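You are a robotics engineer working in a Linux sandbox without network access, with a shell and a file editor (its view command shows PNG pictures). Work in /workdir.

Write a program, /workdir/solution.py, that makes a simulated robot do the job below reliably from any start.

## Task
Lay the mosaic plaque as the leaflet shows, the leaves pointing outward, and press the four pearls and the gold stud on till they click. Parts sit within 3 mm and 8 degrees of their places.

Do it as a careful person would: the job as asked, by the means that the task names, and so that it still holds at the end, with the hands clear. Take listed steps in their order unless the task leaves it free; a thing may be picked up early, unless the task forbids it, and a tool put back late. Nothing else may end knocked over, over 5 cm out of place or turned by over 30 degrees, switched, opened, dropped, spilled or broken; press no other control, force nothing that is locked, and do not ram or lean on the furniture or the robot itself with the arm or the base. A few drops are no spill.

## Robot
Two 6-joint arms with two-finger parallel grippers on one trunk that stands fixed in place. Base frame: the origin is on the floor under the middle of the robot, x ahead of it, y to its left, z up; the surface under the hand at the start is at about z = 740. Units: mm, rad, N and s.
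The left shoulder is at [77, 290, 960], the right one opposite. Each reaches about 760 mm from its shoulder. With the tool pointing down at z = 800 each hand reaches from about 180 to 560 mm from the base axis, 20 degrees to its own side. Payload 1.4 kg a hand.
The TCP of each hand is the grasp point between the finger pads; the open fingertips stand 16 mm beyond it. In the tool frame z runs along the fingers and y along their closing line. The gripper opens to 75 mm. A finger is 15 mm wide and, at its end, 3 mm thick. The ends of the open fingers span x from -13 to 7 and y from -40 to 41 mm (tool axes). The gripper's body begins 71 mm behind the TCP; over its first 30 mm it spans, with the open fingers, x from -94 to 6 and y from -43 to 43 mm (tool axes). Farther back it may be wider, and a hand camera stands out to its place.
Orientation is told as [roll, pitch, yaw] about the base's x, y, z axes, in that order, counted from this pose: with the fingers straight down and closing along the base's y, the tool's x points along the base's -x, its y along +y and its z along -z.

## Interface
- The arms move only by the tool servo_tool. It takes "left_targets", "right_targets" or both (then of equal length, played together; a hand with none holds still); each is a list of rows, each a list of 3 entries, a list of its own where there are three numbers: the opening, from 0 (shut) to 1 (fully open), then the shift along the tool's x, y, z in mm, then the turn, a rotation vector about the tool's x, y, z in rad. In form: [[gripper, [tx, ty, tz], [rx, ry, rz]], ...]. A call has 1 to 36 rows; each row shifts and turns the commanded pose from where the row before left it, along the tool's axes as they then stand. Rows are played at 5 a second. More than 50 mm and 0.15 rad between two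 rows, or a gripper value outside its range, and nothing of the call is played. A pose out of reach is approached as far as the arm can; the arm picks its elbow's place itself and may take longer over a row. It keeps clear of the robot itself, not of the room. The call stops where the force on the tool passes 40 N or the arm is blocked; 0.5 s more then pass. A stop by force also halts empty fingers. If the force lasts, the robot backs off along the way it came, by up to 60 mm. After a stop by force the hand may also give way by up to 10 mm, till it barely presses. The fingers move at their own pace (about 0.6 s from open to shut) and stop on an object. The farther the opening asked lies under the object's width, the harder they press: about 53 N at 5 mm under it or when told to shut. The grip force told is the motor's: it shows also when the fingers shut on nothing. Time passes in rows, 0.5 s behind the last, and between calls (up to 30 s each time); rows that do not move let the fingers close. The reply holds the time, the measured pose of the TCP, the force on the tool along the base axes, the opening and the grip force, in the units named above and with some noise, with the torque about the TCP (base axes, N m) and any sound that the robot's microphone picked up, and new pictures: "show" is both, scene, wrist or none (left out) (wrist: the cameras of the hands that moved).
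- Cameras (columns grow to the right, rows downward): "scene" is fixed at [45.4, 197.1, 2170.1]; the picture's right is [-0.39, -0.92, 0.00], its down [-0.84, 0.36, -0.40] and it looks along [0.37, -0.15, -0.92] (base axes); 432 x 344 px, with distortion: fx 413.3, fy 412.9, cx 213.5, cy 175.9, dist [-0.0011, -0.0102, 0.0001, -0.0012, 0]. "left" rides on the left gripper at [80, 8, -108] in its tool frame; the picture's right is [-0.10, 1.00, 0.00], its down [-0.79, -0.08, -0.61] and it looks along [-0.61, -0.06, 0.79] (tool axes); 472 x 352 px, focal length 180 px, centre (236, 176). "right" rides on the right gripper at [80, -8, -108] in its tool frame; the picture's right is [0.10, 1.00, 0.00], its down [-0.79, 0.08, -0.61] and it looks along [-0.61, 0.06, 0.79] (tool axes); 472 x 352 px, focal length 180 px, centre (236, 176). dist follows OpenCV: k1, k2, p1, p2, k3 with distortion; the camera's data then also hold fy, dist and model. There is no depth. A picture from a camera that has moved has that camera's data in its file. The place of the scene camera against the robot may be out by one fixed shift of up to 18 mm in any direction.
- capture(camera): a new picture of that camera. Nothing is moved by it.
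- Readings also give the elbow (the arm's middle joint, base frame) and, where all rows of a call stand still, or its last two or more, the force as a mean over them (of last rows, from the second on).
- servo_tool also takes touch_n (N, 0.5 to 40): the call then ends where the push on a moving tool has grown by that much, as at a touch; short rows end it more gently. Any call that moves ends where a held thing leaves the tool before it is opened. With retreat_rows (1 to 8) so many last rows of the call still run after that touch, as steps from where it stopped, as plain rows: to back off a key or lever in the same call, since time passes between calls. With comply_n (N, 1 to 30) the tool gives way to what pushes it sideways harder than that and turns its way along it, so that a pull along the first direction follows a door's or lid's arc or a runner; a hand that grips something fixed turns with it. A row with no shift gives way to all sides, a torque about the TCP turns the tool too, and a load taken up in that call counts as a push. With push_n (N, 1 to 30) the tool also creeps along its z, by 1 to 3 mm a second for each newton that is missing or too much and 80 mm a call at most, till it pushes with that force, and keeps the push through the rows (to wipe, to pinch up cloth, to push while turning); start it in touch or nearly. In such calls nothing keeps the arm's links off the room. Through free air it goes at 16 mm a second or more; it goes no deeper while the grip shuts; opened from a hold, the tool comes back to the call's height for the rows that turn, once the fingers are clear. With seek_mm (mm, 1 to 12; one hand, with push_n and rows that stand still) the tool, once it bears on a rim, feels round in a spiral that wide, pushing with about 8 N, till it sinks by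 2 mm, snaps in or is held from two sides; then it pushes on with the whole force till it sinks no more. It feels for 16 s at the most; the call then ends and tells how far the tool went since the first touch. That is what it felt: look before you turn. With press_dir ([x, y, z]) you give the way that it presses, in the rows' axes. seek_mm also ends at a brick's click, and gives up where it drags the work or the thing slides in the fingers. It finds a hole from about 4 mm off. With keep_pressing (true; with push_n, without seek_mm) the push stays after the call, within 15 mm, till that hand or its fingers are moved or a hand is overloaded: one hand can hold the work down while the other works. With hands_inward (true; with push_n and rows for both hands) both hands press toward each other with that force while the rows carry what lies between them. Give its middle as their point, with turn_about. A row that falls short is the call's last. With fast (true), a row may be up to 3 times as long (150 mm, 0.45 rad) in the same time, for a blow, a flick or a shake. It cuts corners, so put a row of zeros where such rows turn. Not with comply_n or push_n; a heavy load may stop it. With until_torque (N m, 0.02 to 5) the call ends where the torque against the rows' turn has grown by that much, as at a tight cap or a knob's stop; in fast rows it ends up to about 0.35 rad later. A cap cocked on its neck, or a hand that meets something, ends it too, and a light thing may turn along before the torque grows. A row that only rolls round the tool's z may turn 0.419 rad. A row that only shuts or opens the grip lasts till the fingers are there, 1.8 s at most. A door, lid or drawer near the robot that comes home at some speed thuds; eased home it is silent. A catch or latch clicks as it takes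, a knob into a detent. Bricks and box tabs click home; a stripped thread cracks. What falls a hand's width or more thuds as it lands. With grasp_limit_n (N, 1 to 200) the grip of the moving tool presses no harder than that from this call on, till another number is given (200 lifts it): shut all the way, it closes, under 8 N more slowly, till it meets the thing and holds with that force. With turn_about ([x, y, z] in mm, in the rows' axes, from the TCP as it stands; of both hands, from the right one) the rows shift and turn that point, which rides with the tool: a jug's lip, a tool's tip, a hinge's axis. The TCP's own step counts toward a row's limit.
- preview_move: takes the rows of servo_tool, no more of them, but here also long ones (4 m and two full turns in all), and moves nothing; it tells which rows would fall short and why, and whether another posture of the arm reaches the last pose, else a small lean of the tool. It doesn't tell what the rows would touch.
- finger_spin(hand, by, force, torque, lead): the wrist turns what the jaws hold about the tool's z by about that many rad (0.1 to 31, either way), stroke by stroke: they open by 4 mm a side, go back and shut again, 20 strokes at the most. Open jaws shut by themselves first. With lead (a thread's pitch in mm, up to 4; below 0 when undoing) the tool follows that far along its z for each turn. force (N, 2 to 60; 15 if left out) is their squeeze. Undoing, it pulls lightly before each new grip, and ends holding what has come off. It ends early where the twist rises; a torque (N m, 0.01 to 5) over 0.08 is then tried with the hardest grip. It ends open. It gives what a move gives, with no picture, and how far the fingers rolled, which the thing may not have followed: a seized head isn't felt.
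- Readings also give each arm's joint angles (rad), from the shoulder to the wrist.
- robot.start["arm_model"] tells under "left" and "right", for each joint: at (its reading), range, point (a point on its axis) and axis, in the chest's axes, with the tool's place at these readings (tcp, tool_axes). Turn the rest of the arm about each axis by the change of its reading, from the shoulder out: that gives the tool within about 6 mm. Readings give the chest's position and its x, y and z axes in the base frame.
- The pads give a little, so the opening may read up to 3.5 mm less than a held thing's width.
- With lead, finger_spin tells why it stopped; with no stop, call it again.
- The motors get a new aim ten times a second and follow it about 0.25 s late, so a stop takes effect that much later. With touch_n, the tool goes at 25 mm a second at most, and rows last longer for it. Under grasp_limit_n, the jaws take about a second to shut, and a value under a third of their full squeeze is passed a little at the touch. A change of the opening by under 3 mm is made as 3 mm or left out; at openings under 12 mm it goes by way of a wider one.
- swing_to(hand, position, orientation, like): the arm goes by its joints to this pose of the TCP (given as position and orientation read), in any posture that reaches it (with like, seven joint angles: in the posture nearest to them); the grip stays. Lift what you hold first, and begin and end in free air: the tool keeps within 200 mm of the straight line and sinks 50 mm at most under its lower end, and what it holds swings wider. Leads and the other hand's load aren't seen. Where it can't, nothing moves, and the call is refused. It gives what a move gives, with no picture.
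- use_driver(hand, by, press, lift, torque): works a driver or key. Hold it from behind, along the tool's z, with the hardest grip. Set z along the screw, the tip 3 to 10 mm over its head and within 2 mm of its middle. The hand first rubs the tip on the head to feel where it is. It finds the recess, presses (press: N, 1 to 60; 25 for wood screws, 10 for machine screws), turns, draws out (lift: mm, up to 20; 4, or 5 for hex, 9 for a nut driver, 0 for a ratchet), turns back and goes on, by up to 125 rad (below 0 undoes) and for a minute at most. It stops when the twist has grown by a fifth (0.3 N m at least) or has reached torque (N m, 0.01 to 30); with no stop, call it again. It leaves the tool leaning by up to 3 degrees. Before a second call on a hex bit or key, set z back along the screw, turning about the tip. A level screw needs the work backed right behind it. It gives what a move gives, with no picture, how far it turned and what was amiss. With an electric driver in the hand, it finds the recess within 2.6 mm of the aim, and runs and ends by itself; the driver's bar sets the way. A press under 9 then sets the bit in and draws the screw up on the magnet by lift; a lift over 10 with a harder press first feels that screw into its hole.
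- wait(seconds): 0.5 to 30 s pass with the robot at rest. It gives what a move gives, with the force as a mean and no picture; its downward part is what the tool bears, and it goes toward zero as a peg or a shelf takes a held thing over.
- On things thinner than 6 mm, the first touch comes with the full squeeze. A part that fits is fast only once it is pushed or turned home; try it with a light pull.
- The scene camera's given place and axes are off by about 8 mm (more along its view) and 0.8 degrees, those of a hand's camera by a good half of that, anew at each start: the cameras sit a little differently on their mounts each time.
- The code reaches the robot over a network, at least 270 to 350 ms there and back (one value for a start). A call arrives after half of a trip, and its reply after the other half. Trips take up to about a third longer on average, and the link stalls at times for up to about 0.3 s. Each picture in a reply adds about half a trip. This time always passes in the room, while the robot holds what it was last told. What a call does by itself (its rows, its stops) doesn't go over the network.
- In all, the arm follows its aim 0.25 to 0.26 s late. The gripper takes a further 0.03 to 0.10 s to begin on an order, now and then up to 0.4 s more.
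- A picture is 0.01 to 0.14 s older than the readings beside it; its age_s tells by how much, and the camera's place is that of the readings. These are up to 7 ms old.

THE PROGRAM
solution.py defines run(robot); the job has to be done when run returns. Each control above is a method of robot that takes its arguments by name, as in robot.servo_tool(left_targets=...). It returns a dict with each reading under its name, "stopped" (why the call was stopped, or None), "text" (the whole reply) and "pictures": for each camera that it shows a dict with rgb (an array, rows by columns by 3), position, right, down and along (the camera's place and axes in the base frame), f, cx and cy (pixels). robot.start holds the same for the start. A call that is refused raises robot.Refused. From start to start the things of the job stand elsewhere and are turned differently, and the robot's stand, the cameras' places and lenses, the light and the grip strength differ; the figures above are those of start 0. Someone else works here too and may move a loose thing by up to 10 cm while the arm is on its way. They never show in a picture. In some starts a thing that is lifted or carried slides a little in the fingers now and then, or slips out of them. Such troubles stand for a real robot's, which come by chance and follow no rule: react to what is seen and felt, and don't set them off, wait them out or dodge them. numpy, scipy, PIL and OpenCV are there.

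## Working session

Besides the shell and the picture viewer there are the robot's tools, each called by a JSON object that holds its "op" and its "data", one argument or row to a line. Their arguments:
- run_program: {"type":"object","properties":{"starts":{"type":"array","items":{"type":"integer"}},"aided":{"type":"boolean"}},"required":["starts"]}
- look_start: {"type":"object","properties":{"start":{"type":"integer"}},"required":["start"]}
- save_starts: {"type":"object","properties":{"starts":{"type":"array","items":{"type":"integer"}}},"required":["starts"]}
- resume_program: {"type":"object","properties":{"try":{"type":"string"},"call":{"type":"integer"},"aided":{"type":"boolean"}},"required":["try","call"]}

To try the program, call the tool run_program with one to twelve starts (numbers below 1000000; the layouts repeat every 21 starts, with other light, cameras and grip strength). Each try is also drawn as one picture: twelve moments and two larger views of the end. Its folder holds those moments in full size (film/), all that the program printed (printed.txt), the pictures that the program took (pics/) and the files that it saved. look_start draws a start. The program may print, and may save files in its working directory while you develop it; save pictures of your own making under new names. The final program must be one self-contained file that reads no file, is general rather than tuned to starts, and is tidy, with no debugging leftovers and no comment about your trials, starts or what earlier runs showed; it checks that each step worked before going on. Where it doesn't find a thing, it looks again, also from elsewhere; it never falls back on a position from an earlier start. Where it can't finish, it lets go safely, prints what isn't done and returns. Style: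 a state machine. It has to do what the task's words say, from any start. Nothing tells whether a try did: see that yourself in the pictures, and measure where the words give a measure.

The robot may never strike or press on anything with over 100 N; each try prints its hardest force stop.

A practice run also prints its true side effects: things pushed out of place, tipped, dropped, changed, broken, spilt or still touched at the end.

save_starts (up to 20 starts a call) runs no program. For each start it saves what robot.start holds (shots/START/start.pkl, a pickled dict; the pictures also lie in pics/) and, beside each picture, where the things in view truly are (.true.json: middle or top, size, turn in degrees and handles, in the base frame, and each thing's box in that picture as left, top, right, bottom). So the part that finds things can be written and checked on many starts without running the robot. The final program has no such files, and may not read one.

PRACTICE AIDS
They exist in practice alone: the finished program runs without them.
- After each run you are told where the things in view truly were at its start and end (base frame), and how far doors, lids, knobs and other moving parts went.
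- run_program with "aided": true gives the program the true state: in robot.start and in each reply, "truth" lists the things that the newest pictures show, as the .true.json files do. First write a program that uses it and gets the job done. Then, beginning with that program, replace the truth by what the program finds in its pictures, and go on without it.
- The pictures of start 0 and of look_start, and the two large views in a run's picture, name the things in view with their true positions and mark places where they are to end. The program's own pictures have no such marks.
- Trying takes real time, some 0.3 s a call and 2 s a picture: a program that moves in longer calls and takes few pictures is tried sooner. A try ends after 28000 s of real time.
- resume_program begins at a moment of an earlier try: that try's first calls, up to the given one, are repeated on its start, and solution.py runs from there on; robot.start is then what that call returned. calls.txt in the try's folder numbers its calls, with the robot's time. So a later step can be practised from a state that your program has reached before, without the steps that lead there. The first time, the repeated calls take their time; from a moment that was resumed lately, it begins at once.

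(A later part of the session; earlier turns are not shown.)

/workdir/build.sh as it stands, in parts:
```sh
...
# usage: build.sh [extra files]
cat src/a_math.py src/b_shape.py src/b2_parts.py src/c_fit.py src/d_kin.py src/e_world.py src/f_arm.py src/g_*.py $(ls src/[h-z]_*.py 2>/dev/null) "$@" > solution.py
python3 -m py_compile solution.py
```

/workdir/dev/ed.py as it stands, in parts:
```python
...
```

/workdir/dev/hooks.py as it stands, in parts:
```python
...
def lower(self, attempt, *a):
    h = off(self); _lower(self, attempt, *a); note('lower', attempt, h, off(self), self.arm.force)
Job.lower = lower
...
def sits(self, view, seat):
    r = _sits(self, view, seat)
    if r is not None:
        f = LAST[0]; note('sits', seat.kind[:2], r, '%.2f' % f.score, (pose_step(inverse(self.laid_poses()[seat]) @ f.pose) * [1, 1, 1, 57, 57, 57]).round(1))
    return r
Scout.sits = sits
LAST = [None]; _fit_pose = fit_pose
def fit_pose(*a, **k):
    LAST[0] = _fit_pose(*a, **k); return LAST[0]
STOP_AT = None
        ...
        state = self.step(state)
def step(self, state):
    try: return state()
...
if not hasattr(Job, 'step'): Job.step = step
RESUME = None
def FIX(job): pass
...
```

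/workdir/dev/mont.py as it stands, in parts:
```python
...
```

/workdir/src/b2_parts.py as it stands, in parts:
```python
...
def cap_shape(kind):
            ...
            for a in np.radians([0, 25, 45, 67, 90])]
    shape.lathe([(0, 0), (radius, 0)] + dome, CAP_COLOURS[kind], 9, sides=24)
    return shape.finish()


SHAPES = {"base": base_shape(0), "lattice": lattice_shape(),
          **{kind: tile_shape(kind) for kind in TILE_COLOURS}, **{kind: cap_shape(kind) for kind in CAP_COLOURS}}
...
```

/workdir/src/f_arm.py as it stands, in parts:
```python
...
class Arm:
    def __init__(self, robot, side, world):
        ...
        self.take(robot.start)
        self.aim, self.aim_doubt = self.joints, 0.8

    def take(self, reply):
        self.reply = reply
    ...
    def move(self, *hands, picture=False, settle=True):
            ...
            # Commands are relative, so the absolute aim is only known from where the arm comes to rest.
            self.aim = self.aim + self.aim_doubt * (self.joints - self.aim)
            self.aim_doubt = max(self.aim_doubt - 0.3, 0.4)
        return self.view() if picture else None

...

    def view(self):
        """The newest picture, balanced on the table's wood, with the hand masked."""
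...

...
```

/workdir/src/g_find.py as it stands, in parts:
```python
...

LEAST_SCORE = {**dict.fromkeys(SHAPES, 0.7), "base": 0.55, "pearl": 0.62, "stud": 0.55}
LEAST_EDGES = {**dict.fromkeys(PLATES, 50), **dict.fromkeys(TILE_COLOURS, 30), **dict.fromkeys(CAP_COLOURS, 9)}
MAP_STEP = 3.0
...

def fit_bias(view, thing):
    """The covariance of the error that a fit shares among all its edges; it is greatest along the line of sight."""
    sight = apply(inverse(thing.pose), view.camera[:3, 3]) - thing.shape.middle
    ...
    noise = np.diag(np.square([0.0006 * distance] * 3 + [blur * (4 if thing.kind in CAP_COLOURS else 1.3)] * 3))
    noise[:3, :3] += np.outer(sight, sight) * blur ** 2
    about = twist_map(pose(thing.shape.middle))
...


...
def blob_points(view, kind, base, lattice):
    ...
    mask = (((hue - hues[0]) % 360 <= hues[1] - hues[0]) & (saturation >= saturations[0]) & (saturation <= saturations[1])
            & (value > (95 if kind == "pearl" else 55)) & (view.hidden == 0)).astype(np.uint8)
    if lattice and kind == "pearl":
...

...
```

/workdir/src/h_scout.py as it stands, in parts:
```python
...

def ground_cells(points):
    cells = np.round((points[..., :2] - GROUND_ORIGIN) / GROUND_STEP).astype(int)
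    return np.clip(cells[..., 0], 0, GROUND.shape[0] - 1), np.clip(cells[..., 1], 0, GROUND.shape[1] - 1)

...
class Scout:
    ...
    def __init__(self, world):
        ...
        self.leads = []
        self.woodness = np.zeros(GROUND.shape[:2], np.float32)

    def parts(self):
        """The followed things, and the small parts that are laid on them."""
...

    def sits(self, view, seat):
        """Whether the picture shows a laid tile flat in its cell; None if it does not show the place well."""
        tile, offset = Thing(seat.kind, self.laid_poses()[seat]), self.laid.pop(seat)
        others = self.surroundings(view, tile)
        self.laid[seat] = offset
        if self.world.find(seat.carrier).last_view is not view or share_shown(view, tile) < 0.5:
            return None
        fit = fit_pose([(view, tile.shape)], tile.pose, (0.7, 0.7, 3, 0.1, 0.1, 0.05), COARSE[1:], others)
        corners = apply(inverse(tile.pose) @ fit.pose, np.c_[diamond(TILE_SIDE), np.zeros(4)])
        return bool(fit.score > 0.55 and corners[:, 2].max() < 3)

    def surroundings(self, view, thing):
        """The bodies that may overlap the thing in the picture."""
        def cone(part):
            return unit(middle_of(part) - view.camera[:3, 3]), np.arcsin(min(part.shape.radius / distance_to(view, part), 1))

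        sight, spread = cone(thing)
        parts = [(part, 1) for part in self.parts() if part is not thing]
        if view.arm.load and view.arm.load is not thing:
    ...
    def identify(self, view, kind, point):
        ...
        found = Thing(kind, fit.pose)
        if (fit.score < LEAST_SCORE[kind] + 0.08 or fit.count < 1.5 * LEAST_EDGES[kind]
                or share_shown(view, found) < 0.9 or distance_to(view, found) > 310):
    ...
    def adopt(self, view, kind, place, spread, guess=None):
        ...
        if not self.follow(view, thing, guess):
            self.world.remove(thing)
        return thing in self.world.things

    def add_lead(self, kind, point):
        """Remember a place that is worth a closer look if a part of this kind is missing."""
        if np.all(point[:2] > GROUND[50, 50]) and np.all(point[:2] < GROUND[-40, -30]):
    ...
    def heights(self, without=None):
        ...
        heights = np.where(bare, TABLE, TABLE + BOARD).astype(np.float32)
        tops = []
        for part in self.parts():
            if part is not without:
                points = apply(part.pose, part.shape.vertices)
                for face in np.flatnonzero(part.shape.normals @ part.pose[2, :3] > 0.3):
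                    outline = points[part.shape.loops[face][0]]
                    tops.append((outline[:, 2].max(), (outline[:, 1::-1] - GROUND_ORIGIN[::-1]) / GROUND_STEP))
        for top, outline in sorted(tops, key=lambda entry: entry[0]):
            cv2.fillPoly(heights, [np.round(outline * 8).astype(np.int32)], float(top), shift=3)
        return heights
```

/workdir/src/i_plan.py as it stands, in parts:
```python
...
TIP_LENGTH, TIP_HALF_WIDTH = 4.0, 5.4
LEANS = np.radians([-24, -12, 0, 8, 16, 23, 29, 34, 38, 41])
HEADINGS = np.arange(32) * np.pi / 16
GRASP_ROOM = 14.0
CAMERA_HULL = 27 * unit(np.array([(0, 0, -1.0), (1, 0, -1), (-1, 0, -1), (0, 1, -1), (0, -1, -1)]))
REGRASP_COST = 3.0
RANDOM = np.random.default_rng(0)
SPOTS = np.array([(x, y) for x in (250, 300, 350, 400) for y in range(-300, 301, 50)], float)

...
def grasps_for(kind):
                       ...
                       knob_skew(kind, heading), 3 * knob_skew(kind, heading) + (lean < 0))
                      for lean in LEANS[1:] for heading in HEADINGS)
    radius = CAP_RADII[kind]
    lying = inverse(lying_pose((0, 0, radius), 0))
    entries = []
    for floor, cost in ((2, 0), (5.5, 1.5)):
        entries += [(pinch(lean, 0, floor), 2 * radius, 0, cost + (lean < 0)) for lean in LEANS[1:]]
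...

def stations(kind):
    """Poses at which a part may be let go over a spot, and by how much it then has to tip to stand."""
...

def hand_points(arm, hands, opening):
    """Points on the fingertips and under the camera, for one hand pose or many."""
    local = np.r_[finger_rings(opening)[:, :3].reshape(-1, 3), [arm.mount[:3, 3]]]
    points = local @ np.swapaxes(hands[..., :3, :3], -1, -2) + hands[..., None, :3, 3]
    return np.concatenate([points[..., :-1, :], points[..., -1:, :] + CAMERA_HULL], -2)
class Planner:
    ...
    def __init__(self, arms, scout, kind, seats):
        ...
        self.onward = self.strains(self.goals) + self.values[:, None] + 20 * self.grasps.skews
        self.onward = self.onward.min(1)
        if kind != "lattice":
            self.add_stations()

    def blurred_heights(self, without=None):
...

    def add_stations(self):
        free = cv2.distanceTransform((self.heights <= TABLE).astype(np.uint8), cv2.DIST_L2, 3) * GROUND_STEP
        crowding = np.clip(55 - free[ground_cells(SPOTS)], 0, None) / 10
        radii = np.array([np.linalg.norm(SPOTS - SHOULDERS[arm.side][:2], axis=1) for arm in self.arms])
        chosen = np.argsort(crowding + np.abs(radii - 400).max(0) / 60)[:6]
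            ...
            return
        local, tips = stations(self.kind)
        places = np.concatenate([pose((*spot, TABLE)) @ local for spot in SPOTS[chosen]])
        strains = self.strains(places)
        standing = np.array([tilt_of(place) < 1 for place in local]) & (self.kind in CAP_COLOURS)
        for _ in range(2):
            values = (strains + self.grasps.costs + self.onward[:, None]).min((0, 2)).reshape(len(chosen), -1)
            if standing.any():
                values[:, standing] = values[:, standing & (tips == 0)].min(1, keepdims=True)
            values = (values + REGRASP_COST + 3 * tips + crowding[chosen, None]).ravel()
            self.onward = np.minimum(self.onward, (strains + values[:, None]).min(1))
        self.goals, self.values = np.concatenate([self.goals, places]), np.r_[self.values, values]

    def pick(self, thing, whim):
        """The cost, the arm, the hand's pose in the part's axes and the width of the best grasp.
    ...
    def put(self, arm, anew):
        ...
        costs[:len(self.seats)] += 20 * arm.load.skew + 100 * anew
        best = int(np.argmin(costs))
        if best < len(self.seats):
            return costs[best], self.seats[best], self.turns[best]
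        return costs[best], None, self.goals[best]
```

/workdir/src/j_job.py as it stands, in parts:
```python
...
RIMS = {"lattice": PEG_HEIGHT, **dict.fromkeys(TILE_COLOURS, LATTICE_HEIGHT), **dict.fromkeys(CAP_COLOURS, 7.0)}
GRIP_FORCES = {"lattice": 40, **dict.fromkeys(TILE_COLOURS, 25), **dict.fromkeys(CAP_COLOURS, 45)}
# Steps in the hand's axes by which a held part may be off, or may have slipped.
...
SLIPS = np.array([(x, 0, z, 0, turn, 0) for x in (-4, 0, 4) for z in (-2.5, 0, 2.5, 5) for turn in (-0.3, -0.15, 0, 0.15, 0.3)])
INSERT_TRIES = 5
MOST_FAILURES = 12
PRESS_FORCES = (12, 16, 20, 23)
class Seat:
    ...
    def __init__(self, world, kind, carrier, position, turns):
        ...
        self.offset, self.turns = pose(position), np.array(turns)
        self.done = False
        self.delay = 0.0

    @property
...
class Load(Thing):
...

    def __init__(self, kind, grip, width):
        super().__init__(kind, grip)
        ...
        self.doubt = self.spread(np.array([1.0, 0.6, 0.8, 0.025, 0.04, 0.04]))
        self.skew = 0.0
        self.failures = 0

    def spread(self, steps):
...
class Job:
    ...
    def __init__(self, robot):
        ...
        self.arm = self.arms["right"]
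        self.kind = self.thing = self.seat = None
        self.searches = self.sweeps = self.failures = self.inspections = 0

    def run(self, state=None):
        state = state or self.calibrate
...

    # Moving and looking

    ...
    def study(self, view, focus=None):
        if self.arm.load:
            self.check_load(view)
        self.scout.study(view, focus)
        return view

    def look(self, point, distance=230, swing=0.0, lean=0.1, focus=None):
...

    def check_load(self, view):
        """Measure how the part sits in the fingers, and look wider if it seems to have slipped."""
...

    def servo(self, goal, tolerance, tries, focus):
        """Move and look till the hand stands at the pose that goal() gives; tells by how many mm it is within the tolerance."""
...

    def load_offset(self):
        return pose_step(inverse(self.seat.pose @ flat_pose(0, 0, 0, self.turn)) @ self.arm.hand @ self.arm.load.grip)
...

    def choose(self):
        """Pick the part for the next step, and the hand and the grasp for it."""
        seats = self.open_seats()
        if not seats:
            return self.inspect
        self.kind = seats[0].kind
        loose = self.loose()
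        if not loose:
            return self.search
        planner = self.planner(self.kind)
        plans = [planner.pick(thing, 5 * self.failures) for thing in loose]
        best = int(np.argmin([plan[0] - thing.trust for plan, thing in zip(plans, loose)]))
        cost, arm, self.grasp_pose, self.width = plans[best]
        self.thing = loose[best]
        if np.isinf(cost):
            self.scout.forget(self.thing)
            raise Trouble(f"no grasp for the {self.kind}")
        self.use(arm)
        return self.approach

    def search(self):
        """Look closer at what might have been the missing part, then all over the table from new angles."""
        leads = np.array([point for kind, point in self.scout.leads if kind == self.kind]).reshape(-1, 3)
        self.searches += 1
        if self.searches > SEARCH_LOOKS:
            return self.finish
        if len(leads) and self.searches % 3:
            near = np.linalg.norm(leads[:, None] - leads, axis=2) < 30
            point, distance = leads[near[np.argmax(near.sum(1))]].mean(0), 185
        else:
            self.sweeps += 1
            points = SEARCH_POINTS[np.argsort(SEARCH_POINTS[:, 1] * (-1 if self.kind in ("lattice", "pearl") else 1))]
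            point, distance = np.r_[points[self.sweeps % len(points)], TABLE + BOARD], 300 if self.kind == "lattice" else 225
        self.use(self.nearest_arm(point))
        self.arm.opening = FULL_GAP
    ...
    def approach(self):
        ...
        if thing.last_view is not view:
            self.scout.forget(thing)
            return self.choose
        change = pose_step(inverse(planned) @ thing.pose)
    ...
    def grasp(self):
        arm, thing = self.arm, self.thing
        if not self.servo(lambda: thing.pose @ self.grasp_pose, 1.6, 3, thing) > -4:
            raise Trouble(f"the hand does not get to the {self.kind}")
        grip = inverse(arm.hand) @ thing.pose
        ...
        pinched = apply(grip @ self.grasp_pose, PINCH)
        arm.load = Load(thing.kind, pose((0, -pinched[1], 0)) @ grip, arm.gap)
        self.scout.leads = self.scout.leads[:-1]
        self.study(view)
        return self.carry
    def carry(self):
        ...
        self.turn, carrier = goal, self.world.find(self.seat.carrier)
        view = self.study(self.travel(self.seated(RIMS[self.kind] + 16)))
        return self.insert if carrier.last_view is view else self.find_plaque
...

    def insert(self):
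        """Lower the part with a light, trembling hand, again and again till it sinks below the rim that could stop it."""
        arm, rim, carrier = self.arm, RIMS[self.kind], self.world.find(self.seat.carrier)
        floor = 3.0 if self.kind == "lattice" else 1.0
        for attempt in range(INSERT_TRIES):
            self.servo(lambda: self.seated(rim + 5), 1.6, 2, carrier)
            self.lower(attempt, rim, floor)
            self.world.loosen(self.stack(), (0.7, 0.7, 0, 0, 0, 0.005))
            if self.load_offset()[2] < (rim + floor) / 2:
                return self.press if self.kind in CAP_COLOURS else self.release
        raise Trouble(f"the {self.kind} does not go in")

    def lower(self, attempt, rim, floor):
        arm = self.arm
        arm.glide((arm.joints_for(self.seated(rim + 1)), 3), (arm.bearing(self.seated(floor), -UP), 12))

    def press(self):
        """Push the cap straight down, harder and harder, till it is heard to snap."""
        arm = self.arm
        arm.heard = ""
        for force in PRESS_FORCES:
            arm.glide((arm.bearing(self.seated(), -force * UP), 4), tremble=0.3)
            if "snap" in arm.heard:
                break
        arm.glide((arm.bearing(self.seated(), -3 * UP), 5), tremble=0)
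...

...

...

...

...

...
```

```bash
cd /workdir/dev && cat > p1.py <<'E'
from ed import *
sub('b2_parts.py','''    shape.lathe([(0, 0), (radius, 0)] + dome, CAP_COLOURS[kind], 9, sides=24)
''','''    shape.lathe([(0, 0), (radius, 0)] + dome, CAP_COLOURS[kind], 9, sides=24)
    # On a glossy dome the hue tells more than the brightness.
    hue = unit(np.array(CAP_COLOURS[kind]) ** 1.5)
    shape.emphasis = (1.5 * np.eye(3) - 0.9 * np.outer(hue, hue)).astype(np.float32)
''')
sub('g_find.py','''LEAST_SCORE = {**dict.fromkeys(SHAPES, 0.7), "base": 0.55, "pearl": 0.62, "stud": 0.55}
''','''# The share of a part's edges that must match: to follow it, to take it for new, and to measure it in the fingers.
LEAST_SCORE = {**dict.fromkeys(TILE_COLOURS, 0.62), **dict.fromkeys(CAP_COLOURS, 0.5), "base": 0.55, "lattice": 0.65}
NEW_SCORE = {**dict.fromkeys(TILE_COLOURS, 0.76), **dict.fromkeys(CAP_COLOURS, 0.7)}
HELD_SCORE = {**dict.fromkeys(TILE_COLOURS, 0.42), **dict.fromkeys(CAP_COLOURS, 0.45), "lattice": 0.55}
''')
sub('g_find.py','''(value > (95 if kind == "pearl" else 55))''','''(value > 60)''')
sub('g_find.py','''def fit_bias(view, thing):
    """The covariance of the error that a fit shares among all its edges; it is greatest along the line of sight."""''',
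'''def fit_bias(view, thing, depth=0.0):
    """The covariance of the error that a fit shares among all its edges; it is greatest along the line of sight."""''')
sub('g_find.py','''np.outer(sight, sight) * blur ** 2''','''np.outer(sight, sight) * max(blur, depth / distance) ** 2''')
sub('h_scout.py','''fit.score < LEAST_SCORE[kind] + 0.08 or''','''fit.score < NEW_SCORE[kind] or''')
between('h_scout.py','    def sits(self','    def surroundings','''    def sits(self, view, seat):
        """A vote on whether the picture shows a laid tile flat in its cell: 1 if so, below 0 if not, else 0."""
        tile, offset = Thing(seat.kind, self.laid_poses()[seat]), self.laid.pop(seat)
        others = self.surroundings(view, tile)
        self.laid[seat] = offset
        if self.world.find(seat.carrier).last_view is not view or share_shown(view, tile) < 0.55 or distance_to(view, tile) > 260:
            return 0
        sights = [(view, TILE_TOPS[seat.kind])]
        flat = fit_pose(sights, tile.pose, (0.4, 0.4, 0.2, 0.005, 0.005, 0.012), FINE, others, 1.5)
        free = min((fit_pose(sights, tile.pose @ rest, (1.5, 1.5, 3, 0.08, 0.08, 0.04), COARSE[1:2] + FINE, others, 1.5,
                             tile.pose @ pose(1.5 * UP)) for rest in RESTS), key=lambda fit: fit.misfit)
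        if max(flat.score, free.score) < 0.48:
            return -0.5
        off = inverse(tile.pose) @ free.pose
        signs = int(tilt_of(off) > 0.085 or off[2, 3] > 3) + int(flat.score < free.score - 0.085)
        return 1 - signs

''')
sub('h_scout.py','''

def ground_cells''','''
# The ways in which a tile may lie on its cell: in it, on its rim, or with one edge on the rim.
RESTS = [np.eye(4), pose(LATTICE_HEIGHT * UP)] + [pose(2.5 * UP, rotation((*axis, 0))) for axis in square(0.206)]


def ground_cells''')
sub('h_scout.py','''        self.woodness = np.zeros(GROUND.shape[:2], np.float32)
''','''        self.woodness = np.zeros(GROUND.shape[:2], np.float32)
        self.rails = []
''')
sub('h_scout.py','''        tops = []
        for part in self.parts():''','''        tops = list(self.rails)
        for part in self.parts():''')
sub('h_scout.py','''                for face in np.flatnonzero(part.shape.normals @ part.pose[2, :3] > 0.3):
                    outline = points[part.shape.loops[face][0]]
                    tops.append((outline[:, 2].max(), (outline[:, 1::-1] - GROUND_ORIGIN[::-1]) / GROUND_STEP))
        for top, outline in sorted(tops, key=lambda entry: entry[0]):
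            cv2.fillPoly(heights, [np.round(outline * 8).astype(np.int32)], float(top), shift=3)
''','''                tops += [points[part.shape.loops[face][0]] for face in np.flatnonzero(part.shape.normals @ part.pose[2, :3] > 0.3)]
        for outline in sorted(tops, key=lambda outline: outline[:, 2].max()):
            cells = (outline[:, 1::-1] - GROUND_ORIGIN[::-1]) / GROUND_STEP
            cv2.fillPoly(heights, [np.round(cells * 8).astype(np.int32)], float(outline[:, 2].max()), shift=3)
''')

# arm
sub('f_arm.py','''self.aim, self.aim_doubt = self.joints, 0.8

''','''self.aim = self.joints

''')
sub('f_arm.py','''                self.aim, self.aim_doubt = self.joints, 0.8
''','''                self.aim = self.joints
''')
sub('f_arm.py','''            self.aim = self.aim + self.aim_doubt * (self.joints - self.aim)
            self.aim_doubt = max(self.aim_doubt - 0.3, 0.4)
''','''            miss = np.linalg.norm(pose_step(inverse(tool_at(self.side, self.aim)) @ tool_at(self.side, self.joints))[:3])
            self.aim = self.aim + np.interp(miss, (1.5, 5), (0.4, 0.85)) * (self.joints - self.aim)
''')
sub('f_arm.py','''    def view(self):''','''    def capture(self):
        self.take(self.robot.capture(camera=self.side))
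        return self.view()

    def view(self):''')

# planner
sub('i_plan.py','''LEANS = np.radians([-24, -12, 0, 8, 16, 23, 29, 34, 38, 41])
''','''LEANS = np.radians([-24, -12, 0, 8, 16, 23, 29, 34, 38, 41])
STEEP_LEANS = np.radians([46, 52, 58, 64])
''')
sub('i_plan.py','''for lean in LEANS[1:] for heading in HEADINGS)
    radius''','''for lean in np.r_[LEANS[1:], STEEP_LEANS] for heading in HEADINGS)
    radius''')
sub('i_plan.py','((2, 0), (5.5, 1.5))','((3.5, 0), (6.5, 1.5))')
sub('i_plan.py','for x in (250, 300, 350, 400) for y','for x in (300, 350, 400) for y')
between('i_plan.py','def stations(kind)','def hand_points','''def stations(kind, spot):
    """Poses at which a part may be let go over a spot, and by how much it then has to tip to stand."""
    if kind in TILE_COLOURS:
        outward = min((spot - shoulder[:2] for shoulder in SHOULDERS.values()), key=np.linalg.norm)
        headings, yaws = [np.arctan2(*outward[::-1])], HEADINGS[::2] if kind == "leaf" else HEADINGS[:8:2]
    else:
        headings, yaws = HEADINGS[::2], [0]
    entries = [(flat_pose(0, 0, 0, heading) @ pose(axes=rotation((0, tip, 0)) @ rotation(UP * yaw)), tip)
               for tip in np.radians([0, 12, 24]) for heading in headings for yaw in yaws]
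    if kind in CAP_COLOURS:
        entries += [(flat_pose(0, 0, 0, heading) @ pose(axes=rotation((0, -tip, 0))), tip)
                    for tip in np.radians([12, 24]) for heading in headings]
        entries += [(lying_pose((0, 0, 0), heading), 0) for heading in headings]
    return [(pose((*spot, TABLE - apply(place, SHAPES[kind].vertices)[:, 2].min())) @ place, tip) for place, tip in entries]


''')
sub('i_plan.py','''    local = np.r_[finger_rings(opening)[:, :3].reshape(-1, 3), [arm.mount[:3, 3]]]
''','''    rings = finger_rings(opening)
    local = np.r_[rings[:, :3].reshape(-1, 3), rings[:, :2].mean(1).reshape(-1, 3), [arm.mount[:3, 3]]]
''')
sub('i_plan.py','''        self.onward = self.onward.min(1)
        if kind != "lattice":
            self.add_stations()
''','''        self.onward = self.onward.min(1)
        self.direct = kind != "lattice"
''')
sub('i_plan.py','''    def add_stations(self):
        free =''','''    def add_stations(self):
        """Also allow for putting the part down on the way, to grasp it anew."""
        self.direct = False
        free =''')
sub('i_plan.py','''[:6]
        chosen''','''[:5]
        chosen''')
sub('i_plan.py','''        local, tips = stations(self.kind)
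        places = np.concatenate([pose((*spot, TABLE)) @ local for spot in SPOTS[chosen]])
        strains = self.strains(places)
        standing = np.array([tilt_of(place) < 1 for place in local]) & (self.kind in CAP_COLOURS)
        for _ in range(2):
            values = (strains + self.grasps.costs + self.onward[:, None]).min((0, 2)).reshape(len(chosen), -1)
            if standing.any():
                values[:, standing] = values[:, standing & (tips == 0)].min(1, keepdims=True)
            values = (values + REGRASP_COST + 3 * tips + crowding[chosen, None]).ravel()
''','''        places, tips = (np.array(column) for column in zip(*[entry for spot in SPOTS[chosen] for entry in stations(self.kind, spot)]))
        strains, tips = self.strains(places), tips[:len(tips) // len(chosen)]
        for _ in range(2):
            values = (strains + self.grasps.costs + self.onward[:, None]).min((0, 2)).reshape(len(chosen), -1)
            if self.kind in CAP_COLOURS:
                values[:, :-16] = values[:, :16].min(1, keepdims=True)
            else:
                values = np.tile(values[:, tips == 0], 3)
            values = (values + REGRASP_COST + 3 * tips + crowding[chosen, None]).ravel()
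''')
between('i_plan.py','    def pick(self','    def put','''    def pick(self, things, whim):
        """The part to take next, with the arm, the hand's pose in the part's axes and the width of its best grasp.

        things maps each part to a cost of its own. With a whim above 0 the costs are blurred by that much, so that
        a failed grasp is not simply repeated.
        """
        plans = []
        for thing, extra in things.items():
            places = like_poses(thing.kind, thing.pose)
            costs = self.strains(places, self.blurred_heights(thing)) + self.grasps.costs + self.onward[:, None]
            arm, place, grasp = index = np.unravel_index(np.argmin(costs + whim * RANDOM.random(costs.shape)), costs.shape)
            plans.append((costs[index] + extra, costs[index], thing, self.arms[arm],
                          inverse(thing.pose) @ places[place] @ self.grasps.hands[grasp], self.grasps.widths[grasp]))
        best = min(plans, key=lambda plan: plan[0])
        if self.direct and (best[1] > 2 * EASY or things[best[2]] > min(things.values()) + EASY):
            self.add_stations()
            return self.pick(things, whim)
        return best[1:]

''')
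sub('i_plan.py','''        best = int(np.argmin(costs))
        if best <''','''        best = int(np.argmin(costs))
        if self.direct and costs[best] > 1.5 * EASY:
            self.add_stations()
            return self.put(arm, anew)
        if best <''')
sub('i_plan.py','REGRASP_COST = 3.0\n','REGRASP_COST, EASY = 4.0, 5.0\n')

# job
sub('j_job.py','''INSERT_TRIES = 5
''','''# A part is circled over its seat, out to these radii, till it drops in; later tries shift and turn it a little.
SPIRAL = np.minimum(np.arange(1, 20) / 14, 1)[:, None] * np.c_[np.cos(0.8 * np.arange(1, 20)), np.sin(0.8 * np.arange(1, 20))]
SPIRAL_RADII = {"lattice": 0.0, **dict.fromkeys(TILE_COLOURS, 3.2), **dict.fromkeys(CAP_COLOURS, 2.2)}
INSERT_TRIES = ((0, 0), (0, 0.014), (0, -0.014), (-1.5, 0), (1.5, 0))
''')
sub('j_job.py','''        self.kind = self.thing = self.seat = None
''','''        self.kind = self.thing = self.seat = self.dropped = None
''')
sub('j_job.py','''        self.done = False
        self.delay = 0.0
''','''        self.done = False
        self.votes = self.delay = 0.0
''')
between('j_job.py','    def run(self, state=None)','    # Moving and looking','''    def run(self):
        state = self.calibrate
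        while state:
            state = self.step(state)

    def step(self, state):
        try:
            return state()
        except (Trouble, ValueError, cv2.error) as trouble:
            print(f"{state.__name__}: {trouble}")
            return None if state == self.finish else self.recover

''')
sub('j_job.py','''        if self.arm.load:
            self.check_load(view)
''','''        if self.arm.load:
            if not self.holding():
                raise Trouble(f"the {self.kind} has left the fingers")
            self.check_load(view)
''')
between('j_job.py','    def check_load','    def servo','''    def holding(self):
        return self.arm.gap > 0.55 * self.arm.load.width

    def check_load(self, view):
        """Measure how the part sits in the fingers, and look wider if it seems to have slipped."""
        arm, load = self.arm, self.arm.load
        hand = view.camera @ inverse(arm.mount)
        load.pose = hand @ load.grip
        others = [(shape, place, 1) for shape, place, _ in self.scout.surroundings(view, load)]

        def best_fit(steps, slack):
            fits = [fit_pose([(view, load.shape)], hand @ load.slipped(step), slack, FINE, others, 2, load.pose) for step in steps]
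            return min(fits, key=lambda fit: fit.misfit)

        doubt = load.doubt + load.spread(np.array([0.3, 0.15, 0.3, 0.004, 0.015, 0.008]))
        wide = load.spread(np.array([4, 1, 4, 0.08, 0.25, 0.2]))
        fit = best_fit(NUDGES, 4 * doubt + load.spread(np.array([1, 0.5, 1, 0.02, 0.04, 0.04])))
        if fit.score < max(HELD_SCORE[load.kind], load.score - 0.15):
            far_fit = best_fit(SLIPS, wide)
            if far_fit.misfit < fit.misfit - 0.05:
                fit, doubt = far_fit, wide
        load.fit, load.score = fit, fit.score
        if fit.score < HELD_SCORE[load.kind]:
            return
        soften = np.linalg.inv(np.eye(6) + fit.information @ fit_bias(view, load, 2.0))
        information = soften @ fit.information
        pull = soften @ (fit.information @ pose_step(inverse(load.pose) @ fit.pose) + fit.pull)
        if pull @ np.linalg.solve(information + information @ doubt @ information + 1e-6 * np.eye(6), pull) > 25:
            doubt = wide
        load.doubt = np.linalg.inv(information + np.linalg.inv(doubt))
        load.grip = load.grip @ step_pose(load.doubt @ pull)

''')
sub('j_job.py','''        self.skew = 0.0
        self.failures = 0
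''','''        self.skew, self.score, self.failures = skew, 0.0, 0
''')
sub('j_job.py','def __init__(self, kind, grip, width):','def __init__(self, kind, grip, width, skew=0.0):')
between('j_job.py','    def servo','    def load_offset','''    def miss(self, goal):
        """By how many mm the hand is off a pose."""
        error = pose_step(inverse(goal) @ self.arm.hand)
        lever = self.arm.load.shape.radius if self.arm.load else 20
        return max(np.linalg.norm(error[:3]), lever * np.linalg.norm(error[3:]) / 1.5)

    def servo(self, goal, tolerance, tries, focus):
        """Move and look till the hand stands at the pose that goal() gives."""
        for _ in range(tries):
            self.study(self.arm.move(goal(), picture=True), focus)
            if self.miss(goal()) < tolerance:
                break

    def seated(self, height=0.0, shift=(0, 0), yaw=0.0):
        """The hand's pose at which its load is this far above the seat, shifted and turned in the seat's axes."""
        return self.seat.pose @ flat_pose(*shift, height, self.turn + yaw) @ inverse(self.arm.load.grip)

''')
between('j_job.py','    def choose','    def search','''    def choose(self):
        """Pick the part for the next step, and the hand and the grasp for it."""
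        seats = self.open_seats()
        if not seats:
            return self.finish
        self.kind = seats[0].kind
        if self.dropped is not None:
            return self.find_dropped
        if self.kind == "stud" and not self.inspected:
            return self.inspect
        if not self.loose():
            return self.search
        base = self.world.find("base")
        on_plaque = [thing for thing in self.loose() if np.abs(apply(inverse(base.pose), thing.position)[:2]).max() < BASE_SIDE / 2]
        things = {thing: -thing.trust - 50 * (thing in on_plaque) for thing in self.loose()}
        cost, self.thing, arm, self.grasp_pose, self.width = self.planner(self.kind).pick(things, 3 * self.failures)
        if np.isinf(cost):
            self.scout.forget(self.thing)
            raise Trouble(f"no grasp for the {self.kind}")
        self.use(arm)
        return self.approach

    def find_dropped(self):
        """Look round the place where a part was last let go or lost, since it may lie in the way."""
        point, self.dropped = self.dropped, None
        self.use(self.nearest_arm(point))
        self.arm.opening = FULL_GAP
        for distance, swing in ((190, 0), (190, 0.7), (260, -0.7)):
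            if any(np.linalg.norm(thing.position - point) < 60 for thing in self.loose()):
                break
            self.look(point, distance, swing)
        return self.choose

''')
sub('j_job.py','''        self.searches = self.sweeps = self.failures = self.inspections = 0
''','''        self.searches = self.sweeps = self.failures = 0
        self.inspected = False
''')
sub('j_job.py','''        if not self.servo(lambda: thing.pose @ self.grasp_pose, 1.6, 3, thing) > -4:
            raise''','''        self.servo(lambda: thing.pose @ self.grasp_pose, 2.2, 3, thing)
        if self.miss(thing.pose @ self.grasp_pose) > 5.5:
            raise''')
sub('j_job.py','''        self.scout.forget(thing)
        view = arm.grip(0''','''        self.world.remove(thing)
        self.dropped = middle_of(thing)
        if self.kind == "lattice" and not self.scout.rails:
            self.scout.rails.append(apply(thing.pose, np.c_[square(LATTICE_SIDE), np.zeros(4)]))
        view = arm.grip(0''')
sub('j_job.py','''        self.scout.leads = self.scout.leads[:-1]
''','''        self.dropped = None
''')
sub('j_job.py','''        arm.load = Load(thing.kind, pose((0, -pinched[1], 0)) @ grip, arm.gap)
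''','''        arm.load = Load(thing.kind, pose((0, -pinched[1], 0)) @ grip, arm.gap, float(self.kind in CAP_COLOURS and tilt_of(thing.pose) > 0.8))
''')
sub('j_job.py','self.seated(RIMS[self.kind] + 16)','self.seated(RIMS[self.kind] + 13)')
between('j_job.py','    def insert','    def press','''    def insert(self):
        """Lower the part with a light, trembling hand, again and again till it sinks below the rim that could stop it."""
        arm, rim, carrier = self.arm, RIMS[self.kind], self.world.find(self.seat.carrier)
        arm.heard = ""
        for attempt, (shift, yaw) in enumerate(INSERT_TRIES):
            if attempt or self.kind not in TILE_COLOURS or self.miss(self.seated(rim + 13)) > 2.5:
                self.servo(lambda: self.seated(rim + 5), 2.2, 2, carrier)
            self.lower(attempt, shift, yaw)
            self.world.loosen(self.stack(), (0.8, 0.8, 0, 0, 0, 0.006))
            if self.load_offset()[2] > rim / 2 - 1.3:
                self.study(arm.capture(), carrier)
            if self.load_offset()[2] < DEPTHS[self.kind]:
                return self.press if self.kind in CAP_COLOURS else self.release
        raise Trouble(f"the {self.kind} does not go in")

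    def lower(self, attempt, shift, yaw):
        arm, rim = self.arm, RIMS[self.kind]
        centre = shift * unit(arm.mount[:3, 3] * (1, 0, 0) @ arm.hand[:3, :3].T @ self.seat.pose[:3, :2])

        def pushing(height, at=0):
            return arm.bearing(self.seated(height, centre + at, yaw), -1.5 * UP)

        radius = SPIRAL_RADII[self.kind] + 0.3 * attempt
        spiral = [(pushing(rim - 0.5, radius * point), 1) for point in SPIRAL] if radius else []
        arm.glide((arm.joints_for(self.seated(rim + 1.5, centre, yaw)), 3), (pushing(rim - 0.5), 4), *spiral,
                  (pushing(rim - 6), 5 if radius else 12), *[(pushing(2), 6)] * (rim > 8), tremble=0.7)

''')
sub('j_job.py','''GRIP_FORCES =''','''# Below these heights it has found its way in.
DEPTHS = {"lattice": 7.0, **dict.fromkeys(TILE_COLOURS, 2.2), **dict.fromkeys(CAP_COLOURS, 4.3)}
GRIP_FORCES =''')
between('j_job.py','    def press','    def set_down','''    def press(self):
        """Push the cap straight down, harder and harder, till it is heard to snap."""
        arm = self.arm

        def snapped():
            return arm.heard.rfind("snap") > arm.heard.rfind("pop")

        for force in PRESS_FORCES:
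            if snapped():
                break
            arm.glide((arm.bearing(self.seated(), -force * UP), 4), tremble=0.3)
        arm.glide((arm.bearing(self.seated(), -3 * UP), 5), tremble=0)
        if not snapped():
            raise Trouble(f"the {self.kind} did not click on")
        return self.release

    def release(self):
        """Let go, and look whether the part sits in its place."""
        seat, carrier = self.seat, self.world.find(self.seat.carrier)
        offset = seat.offset @ flat_pose(0, 0, 0, self.turn)
        view = self.let_go()
        seat.done, seat.votes, self.searches = True, 0.0, 0
        if self.kind == "lattice":
            carrier.shape = COVERED_BASE
            lattice = self.world.add("lattice", carrier.pose @ offset, (1.5, 1.5, 3, 0.03, 0.03, 0.02))
            self.study(view)
            error = pose_step(inverse(carrier.pose @ offset) @ lattice.pose)
            seat.done = lattice.placed = lattice.last_view is view and np.abs(error * (1, 1, 1, 80, 80, 80)).max() < 2.5
            if not seat.done:
                raise Trouble("the lattice does not sit on the base")
            self.world.tie(lattice, carrier, offset, (0.4, 0.4, 0.2, 0.002, 0.002, 0.004))
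        else:
            self.scout.laid[seat] = offset
            self.study(view)
            if self.kind in TILE_COLOURS:
                seat.votes = self.scout.sits(view, seat)
                self.verify([seat], seat.pose[:3, 3])
        self.failures = 0
        return self.choose

    def verify(self, seats, point):
        """Look at laid tiles from several sides till each is seen flat in its cell; one that is not has to be laid anew."""
        for swing in (0, 0.7, -0.7):
            unsure = [seat for seat in seats if -1.5 < seat.votes < 1]
            if unsure:
                self.arm.opening = FULL_GAP
                view = self.look(point, 175, swing)
                for seat in unsure:
                    seat.votes += self.scout.sits(view, seat)
        for seat in seats:
            if seat.votes < 0:
                seat.done, self.inspected, self.dropped = False, False, seat.pose[:3, 3] + 8 * UP
                del self.scout.laid[seat]
                raise Trouble(f"a {seat.kind} tile does not sit in its cell")

    def let_go(self):
        arm, opening = self.arm, self.arm.gap + GRASP_ROOM
        arm.load = None
        try:
            return arm.grip(opening, self.above(45))
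        except Trouble:
            return arm.grip(opening, self.above(45))

''')
sub('j_job.py','''        place = arm.hand @ arm.load.grip
        self.scout.add_lead(self.kind, place[:3, 3] + 6 * UP)
''','''        self.dropped = apply(arm.hand @ arm.load.grip, arm.load.shape.middle)
''')
sub('j_job.py','''        if arm.load and abs(arm.gap - arm.load.width) > 6 + 8 * (arm.load.skew > 0):
            self.scout.add_lead(self.kind, apply(arm.hand, PINCH) * (1, 1, 0) + (TABLE + BOARD) * UP)
            arm.load = None
''','''        if arm.load:
            arm.play([arm.aim] * 4)
        if arm.load and not self.holding():
            self.dropped = np.r_[apply(arm.hand, PINCH)[:2], TABLE + BASE_HEIGHT]
            arm.load = None
''')
between('j_job.py','    def inspect','    def finish','''    def inspect(self):
        """Look all tiles over once more before the stud goes on."""
        seats = [seat for seat in self.seats if seat.kind in TILE_COLOURS]
        for seat in seats:
            seat.votes = 0.5 * (seat.votes >= 1)
        self.inspected = True
        self.verify(seats, self.world.find("lattice").position)
        return self.choose

''')
sub('/workdir/dev/hooks.py','''    if r is not None:
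        f = LAST[0]; note('sits', seat.kind[:2], r, '%.2f' % f.score, (pose_step(inverse(self.laid_poses()[seat]) @ f.pose) * [1, 1, 1, 57, 57, 57]).round(1))
''','''    if LAST:
        f = min(LAST[1:], key=lambda f: f.misfit); d = inverse(self.laid_poses()[seat]) @ f.pose
        note('sits', seat.kind[:2], r, '%.0f/%.0f z%.1f t%.0f' % (100 * f.score, 100 * LAST[0].score, d[2, 3], 57 * tilt_of(d)))
''')
sub('/workdir/dev/hooks.py','''    r = _sits(self''','''    LAST.clear(); r = _sits(self''')
sub('/workdir/dev/hooks.py','''    LAST[0] = _fit_pose(*a, **k); return LAST[0]''','''    LAST.append(_fit_pose(*a, **k)); del LAST[:-10]; return LAST[-1]''')
sub('/workdir/dev/hooks.py','''LAST = [None]''','''LAST = []''')
between('/workdir/dev/hooks.py','def step(self, state)','RESUME = None','''_print = print
def print(*a):
    note('PRINT', *a); _print(*a)
''')
sub('/workdir/dev/hooks.py','''note('lower', attempt, h, off(self), self.arm.force)''','''note('lower', attempt, off(self)[[0, 1, 2, 5]])''')
E
python3 p1.py && cd .. && ./build.sh dev/hooks.py && grep -n "capture" exp/*.py | head -3; python3 - <<'E'
import pickle,glob
for f in sorted(glob.glob('/workdir/runs/0*/log.pkl'))[:14]:
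    try: L=pickle.load(open(f,'rb'))
    except Exception as e: continue
    calls=L['calls'] if isinstance(L,dict) and 'calls' in L else []
    for c in calls:
        if c[0]=='capture': print(f,c[1],list(c[2].keys())); break
E
```

```text
(no output)
```

```bash
cd /workdir/dev && cat > p1.py <<'E'
from ed import *
sub('f_arm.py','''        self.take(self.robot.capture(camera=self.side))
''','''        self.play([self.aim], True)
''')
sub('j_job.py','''        view = self.let_go()
        seat.done, seat.votes, self.searches = True, 0.0, 0
        if self.kind == "lattice":
''','''        self.searches = 0
        if self.kind == "lattice":
            view = self.let_go()
''')
sub('j_job.py','''            self.scout.laid[seat] = offset
            self.study(view)
''','''            seat.done, seat.votes, self.scout.laid[seat] = True, 0.0, offset
            view = self.study(self.let_go())
''')
E
python3 p1.py; python3 - <<'E'
from c2 import *
for t in true_things(1)[:40]: print({k:v for k,v in t.items() if k not in('box','in_picture')})
E
```

```text
{'name': 'plaque base', 'centre': [507.0, 74.0, 755.0], 'size': [204.0, 204.0, 30.0], 'yaw': -93.0, 'tilt': 0, 'foot_top_z': [740.0, 770.0]}
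{'name': 'mosaic lattice', 'centre': [593.0, 345.0, 762.0], 'size': [184.0, 184.0, 5.0], 'yaw': -83.0, 'tilt': 0, 'foot_top_z': [760.0, 765.0]}
{'name': 'daisy tile', 'centre': [527.0, -167.0, 756.0], 'size': [48.0, 48.0, 16.0], 'yaw': 7.0, 'tilt': 0, 'foot_top_z': [748.0, 764.0]}
{'name': 'daisy tile', 'centre': [415.0, -307.0, 753.0], 'size': [48.0, 48.0, 16.0], 'yaw': 145.0, 'tilt': 17, 'foot_top_z': [736.0, 771.0]}
{'name': 'daisy tile', 'centre': [673.0, -270.0, 756.0], 'size': [48.0, 48.0, 16.0], 'yaw': -114.0, 'tilt': 0, 'foot_top_z': [748.0, 764.0]}
{'name': 'daisy tile', 'centre': [593.0, -101.0, 756.0], 'size': [48.0, 48.0, 16.0], 'yaw': -7.0, 'tilt': 0, 'foot_top_z': [748.0, 764.0]}
{'name': 'leaf tile', 'centre': [363.0, -144.0, 748.0], 'size': [48.0, 48.0, 16.0], 'yaw': 61.0, 'tilt': 0, 'foot_top_z': [740.0, 756.0]}
{'name': 'leaf tile', 'centre': [527.0, -299.0, 756.0], 'size': [48.0, 48.0, 16.0], 'yaw': -92.0, 'tilt': 0, 'foot_top_z': [748.0, 764.0]}
{'name': 'leaf tile', 'centre': [593.0, -233.0, 756.0], 'size': [48.0, 48.0, 16.0], 'yaw': -85.0, 'tilt': 0, 'foot_top_z': [748.0, 764.0]}
{'name': 'leaf tile', 'centre': [669.0, -126.0, 756.0], 'size': [48.0, 48.0, 16.0], 'yaw': -109.0, 'tilt': 0, 'foot_top_z': [748.0, 764.0]}
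{'name': 'clover tile', 'centre': [461.0, -167.0, 756.0], 'size': [48.0, 48.0, 16.0], 'yaw': -84.0, 'tilt': 0, 'foot_top_z': [748.0, 764.0]}
{'name': 'clover tile', 'centre': [350.0, -229.0, 748.0], 'size': [48.0, 48.0, 16.0], 'yaw': 16.0, 'tilt': 0, 'foot_top_z': [740.0, 756.0]}
{'name': 'clover tile', 'centre': [527.0, -101.0, 756.0], 'size': [48.0, 48.0, 16.0], 'yaw': -84.0, 'tilt': 0, 'foot_top_z': [748.0, 764.0]}
{'name': 'clover tile', 'centre': [593.0, -167.0, 756.0], 'size': [48.0, 48.0, 16.0], 'yaw': 180.0, 'tilt': 0, 'foot_top_z': [748.0, 764.0]}
{'name': 'pegged tile', 'centre': [527.0, -233.0, 760.0], 'size': [48.0, 48.0, 23.0], 'yaw': -91.0, 'tilt': 0, 'foot_top_z': [748.0, 771.0]}
{'name': 'corner pearl', 'centre': [447.0, 405.0, 755.0], 'size': [16.0, 16.0, 15.0], 'yaw': -173.0, 'tilt': 0, 'foot_top_z': [748.0, 763.0]}
```

```bash
cd /workdir/dev && cat > t46.py <<'E'
from c2 import *
KN={'plaque base':'base','mosaic lattice':'lattice','corner pearl':'pearl'}
for s in range(20):
    st=pickle.load(open(f'/workdir/shots/{s}/start.pkl','rb')); J=Job(Stub(st)); J.scout.woodness[:]=1
    T=true_things(s); things=[]
    for t in T:
        k=KN.get(t['name']) or ('stud' if 'stud' in t['name'] else t['name'].split()[0])
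        if k not in SHAPES: continue
        c=np.array(t['centre']); y=np.radians(t['yaw'])
        if k=='base': B=J.world.add(k,flat_pose(c[0],c[1],758,y),np.ones(6)); continue
        things.append((k,c,y,np.radians(t['tilt'])))
    lat=J.world.add('lattice',B.pose.copy(),np.ones(6)); lat.placed=True
    def P(k,c,y,tilt,d): return pose(c,rotation(np.array([np.cos(d),np.sin(d),0])*tilt)@rotation(UP*y))@pose(-SHAPES[k].middle)
    objs=[J.world.add(k,P(k,c,y,t,0),np.ones(6)) if k!='lattice' else Thing(k,P(k,c,y,t,0)) for k,c,y,t in things]
    out=[];t0=time.time()
    for kind in ORDER:
        pl=J.planner(kind); row=[]
        for o,(k,c,y,t) in zip(objs,things):
            if k!=kind: continue
            cs=[]
            for d in (np.arange(6)*np.pi/3 if t>.05 else [0]):
                o.pose=P(k,c,y,t,d); cs.append(pl.pick({o:0},0)[0])
            row.append('%.0f'%cs[0] if len(cs)==1 else '(%.0f° %.0f-%.0f i%d)'%(57*t,min(cs),max([c for c in cs if c<1e9]+[0]),np.isinf(cs).sum()))
        out.append(kind[:2]+':'+','.join(row))
    print(s,' '.join(out),'%.0fs'%(time.time()-t0),flush=True)
E
python3 t46.py
```

```text
0 la:20 pe:1 pe:2 da:(26° 1-3 i0),1,(21° 5-14 i0),1 le:11,2,8,11 cl:1,1,(20° 7-17 i0),(21° 3-7 i2) st: 1s
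1 la:20 pe:1 pe:2 da:2,(17° 2-3 i0),4,2 le:2,2,9,11 cl:1,2,1,2 st: 1s
2 la:20 pe:1 pe:3 da:2,2,2,2 le:(19° 2-4 i0),2,2,3 cl:1,2,2,2 st: 0s
3 la:20 pe:1 pe:3 da:2,1,3,2 le:2,(25° 6-13 i0),5,9 cl:1,(16° 2-8 i0),1,2 st: 1s
4 la:20 pe:1 pe:2 da:1,1,4,2 le:8,2,9,11 cl:1,1,12,2 st: 1s
5 la:20 pe:1 pe:2 da:1,1,1,3 le:9,(16° 5-13 i0),2,9 cl:1,1,1,1 st: 1s
6 la:19 pe:1 pe:3 da:2,2,3,2 le:3,6,7,9 cl:1,2,1,2 st: 1s
7 la:20 pe:1 pe:2 da:1,1,2,3 le:2,12,8,13 cl:2,1,1,2 st: 1s
8 la:19 pe:1 pe:3 da:2,3,2,2 le:2,2,2,8 cl:1,2,(20° 2-2 i0),2 st: 1s
9 la:20 pe:1 pe:1 da:1,1,2,2 le:1,6,2,12 cl:1,1,1,2 st: 1s
10 la:19 pe:1 pe:3 da:2,2,2,2 le:2,3,3,(17° 8-15 i0) cl:1,2,1,2 st: 1s
11 la:20 pe:1 pe:1 da:1,1,3,2 le:2,2,8,5 cl:1,2,2,2 st: 0s
12 la:20 pe:1 pe:4 da:1,1,1,2 le:2,2,9,11 cl:1,1,1,2 st: 1s
13 la:20 pe:1 pe:3 da:2,2,2,2 le:2,(15° 8-13 i0),2,8 cl:2,2,2,2 st: 1s
14 la:20 pe:1 pe:2 da:1,1,1,1 le:1,2,6,11 cl:1,(14° 1-2 i0),1,1 st: 1s
15 la:19 pe:1 pe:1 da:1,1,1,1 le:3,9,2,9 cl:1,1,1,1 st: 1s
16 la:20 pe:1 pe:2 da:1,(18° 5-10 i2),2,(22° 4-19 i0) le:2,2,2,11 cl:1,1,2,2 st: 1s
17 la:20 pe:1 pe:1 da:1,(14° 1-2 i0),2,2 le:1,2,12,11 cl:3,1,1,2 st: 1s
18 la:20 pe:1 pe:1 da:1,1,2,2 le:1,2,(16° 6-15 i0),11 cl:1,1,1,2 st: 1s
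19 la:19 pe:1 pe:(22° 4-8 i0) da:2,2,2,2 le:2,2,2,8 cl:1,2,2,2 st: 1s
```

```bash
cd /workdir && rm -f dev/caps2.pkl && ./build.sh dev/hooks.py
```

```text
(no output)
```

{"op": "run_program", "data": {
  "starts": [2,5]
}}

```text
start 2: the program ran to its end; ended at 1022 s after 214 calls; force stops 0; side effects: none; picture: runs/021_start2/film.png
truly, at the start (base frame, mm): plaque base middle [407.0, 136.0, 755.0], turned 102.0 degrees; mosaic lattice middle [545.0, 390.0, 762.0], turned -90.0 degrees; daisy tile middle [477.0, -117.0, 756.0], turned 7.0 degrees; daisy tile middle [411.0, -183.0, 756.0], turned 0.0 degrees; daisy tile middle [596.0, -265.0, 756.0], turned -4.0 degrees; daisy tile middle [543.0, -51.0, 756.0], turned -7.0 degrees; leaf tile middle [368.0, -43.0, 754.0], turned -149.0 degrees; leaf tile middle [493.0, -257.0, 756.0], turned -83.0 degrees; leaf tile middle [543.0, -183.0, 756.0], turned -85.0 degrees; leaf tile middle [624.0, -109.0, 756.0], turned -164.0 degrees; clover tile middle [275.0, -126.0, 748.0], turned -139.0 degrees; clover tile middle [411.0, -249.0, 756.0], turned -179.0 degrees; clover tile middle [477.0, -51.0, 756.0], turned -84.0 degrees; clover tile middle [543.0, -117.0, 756.0], turned 180.0 degrees; pegged tile middle [629.0, -187.0, 760.0], turned 104.0 degrees; corner pearl middle [428.0, 454.0, 755.0], turned -165.0 degrees
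truly, at the end (base frame, mm): plaque base middle [407.0, 136.0, 755.0], turned 102.0 degrees; mosaic lattice middle [407.0, 136.0, 760.0], turned -169.0 degrees; daisy tile middle [477.0, -117.0, 756.0], turned 7.0 degrees; daisy tile middle [411.0, -183.0, 756.0], turned 0.0 degrees; daisy tile middle [596.0, -265.0, 756.0], turned -4.0 degrees; daisy tile middle [543.0, -51.0, 756.0], turned -7.0 degrees; leaf tile middle [371.0, -43.0, 755.0], turned -144.0 degrees; leaf tile middle [493.0, -257.0, 756.0], turned -83.0 degrees; leaf tile middle [543.0, -183.0, 756.0], turned -85.0 degrees; leaf tile middle [624.0, -109.0, 756.0], turned -164.0 degrees; clover tile middle [275.0, -126.0, 748.0], turned -139.0 degrees; clover tile middle [411.0, -249.0, 756.0], turned -179.0 degrees; clover tile middle [477.0, -51.0, 756.0], turned -84.0 degrees; clover tile middle [543.0, -117.0, 756.0], turned 180.0 degrees; pegged tile middle [629.0, -187.0, 760.0], turned 104.0 degrees; corner pearl middle [504.0, 72.0, 771.0], turned 142.0 degrees
insert: the pearl does not go in
insert: the left arm stopped: stopped in row 8 (left hand): the held thing left the tool; the commanded pose is now the measured one
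grasp: the hand does not get to the pearl
approach: the right arm stopped: out of reach
grasp: list.remove(x): x not in list
grasp: the right arm stopped: out of reach
recover: the right arm stopped: out of reach
recover: the right arm stopped: out of reach
grasp: the grasp missed the pearl
approach: the right arm stopped: out of reach
grasp: the right arm does not reach [269. 193. 764.]
approach: the right arm stopped: out of reach
Not laid: pearl, pegged, daisy, daisy, daisy, daisy, leaf, leaf, leaf, leaf, clover, clover, clover, clover, stud
calls 214 views 138 cpu 65

start 5: the program ran to its end; ended at 1128 s after 239 calls; force stops 0; side effects: none; picture: runs/021_start5/film.png
truly, at the start (base frame, mm): plaque base middle [415.0, -10.0, 755.0], turned -179.0 degrees; mosaic lattice middle [545.0, 240.0, 762.0], turned -90.0 degrees; daisy tile middle [477.0, -267.0, 756.0], turned 7.0 degrees; daisy tile middle [411.0, -333.0, 756.0], turned 0.0 degrees; daisy tile middle [525.0, -411.0, 756.0], turned 46.0 degrees; daisy tile middle [624.0, -432.0, 756.0], turned -93.0 degrees; leaf tile middle [259.0, -191.0, 748.0], turned 117.0 degrees; leaf tile middle [655.0, -346.0, 753.0], turned -109.0 degrees; leaf tile middle [543.0, -333.0, 756.0], turned -85.0 degrees; leaf tile middle [627.0, -261.0, 756.0], turned -84.0 degrees; clover tile middle [411.0, -267.0, 756.0], turned -84.0 degrees; clover tile middle [395.0, -423.0, 756.0], turned 135.0 degrees; clover tile middle [477.0, -201.0, 756.0], turned -84.0 degrees; clover tile middle [543.0, -267.0, 756.0], turned 180.0 degrees; pegged tile middle [338.0, -314.0, 752.0], turned -179.0 degrees; corner pearl middle [408.0, 318.0, 755.0], turned 180.0 degrees
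truly, at the end (base frame, mm): plaque base middle [415.0, -10.0, 755.0], turned -179.0 degrees; mosaic lattice middle [415.0, -9.0, 760.0], turned -89.0 degrees; daisy tile middle [446.0, -39.0, 766.0], turned 1.0 degrees; daisy tile middle [385.0, 19.0, 766.0], turned 91.0 degrees; daisy tile middle [444.0, 21.0, 766.0], turned 91.0 degrees; daisy tile middle [386.0, -40.0, 766.0], turned 1.0 degrees; leaf tile middle [416.0, -69.0, 766.0], turned -179.0 degrees; leaf tile middle [356.0, -11.0, 766.0], turned 91.0 degrees; leaf tile middle [475.0, -8.0, 766.0], turned -89.0 degrees; leaf tile middle [414.0, 50.0, 766.0], turned 1.0 degrees; clover tile middle [354.0, 49.0, 766.0], turned 1.0 degrees; clover tile middle [476.0, -68.0, 766.0], turned -179.0 degrees; clover tile middle [473.0, 51.0, 766.0], turned -89.0 degrees; clover tile middle [357.0, -70.0, 766.0], turned -179.0 degrees; pegged tile middle [415.0, -9.0, 770.0], turned -179.0 degrees; corner pearl middle [496.0, 74.0, 771.0], turned 149.0 degrees
set_down: the right arm stopped: out of reach
set_down: the right arm stopped: out of reach
set_down: the right arm stopped: out of reach
set_down: the right arm stopped: out of reach
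set_down: the right arm stopped: out of reach
set_down: the right arm stopped: out of reach
grasp: the right arm stopped: out of reach
recover: the right arm stopped: out of reach
recover: the right arm stopped: stopped in row 6 (right hand): the arm was blocked (arm near the robot's body); the commanded pose is now the measured one
The plaque is laid.
calls 239 views 163 cpu 86
```

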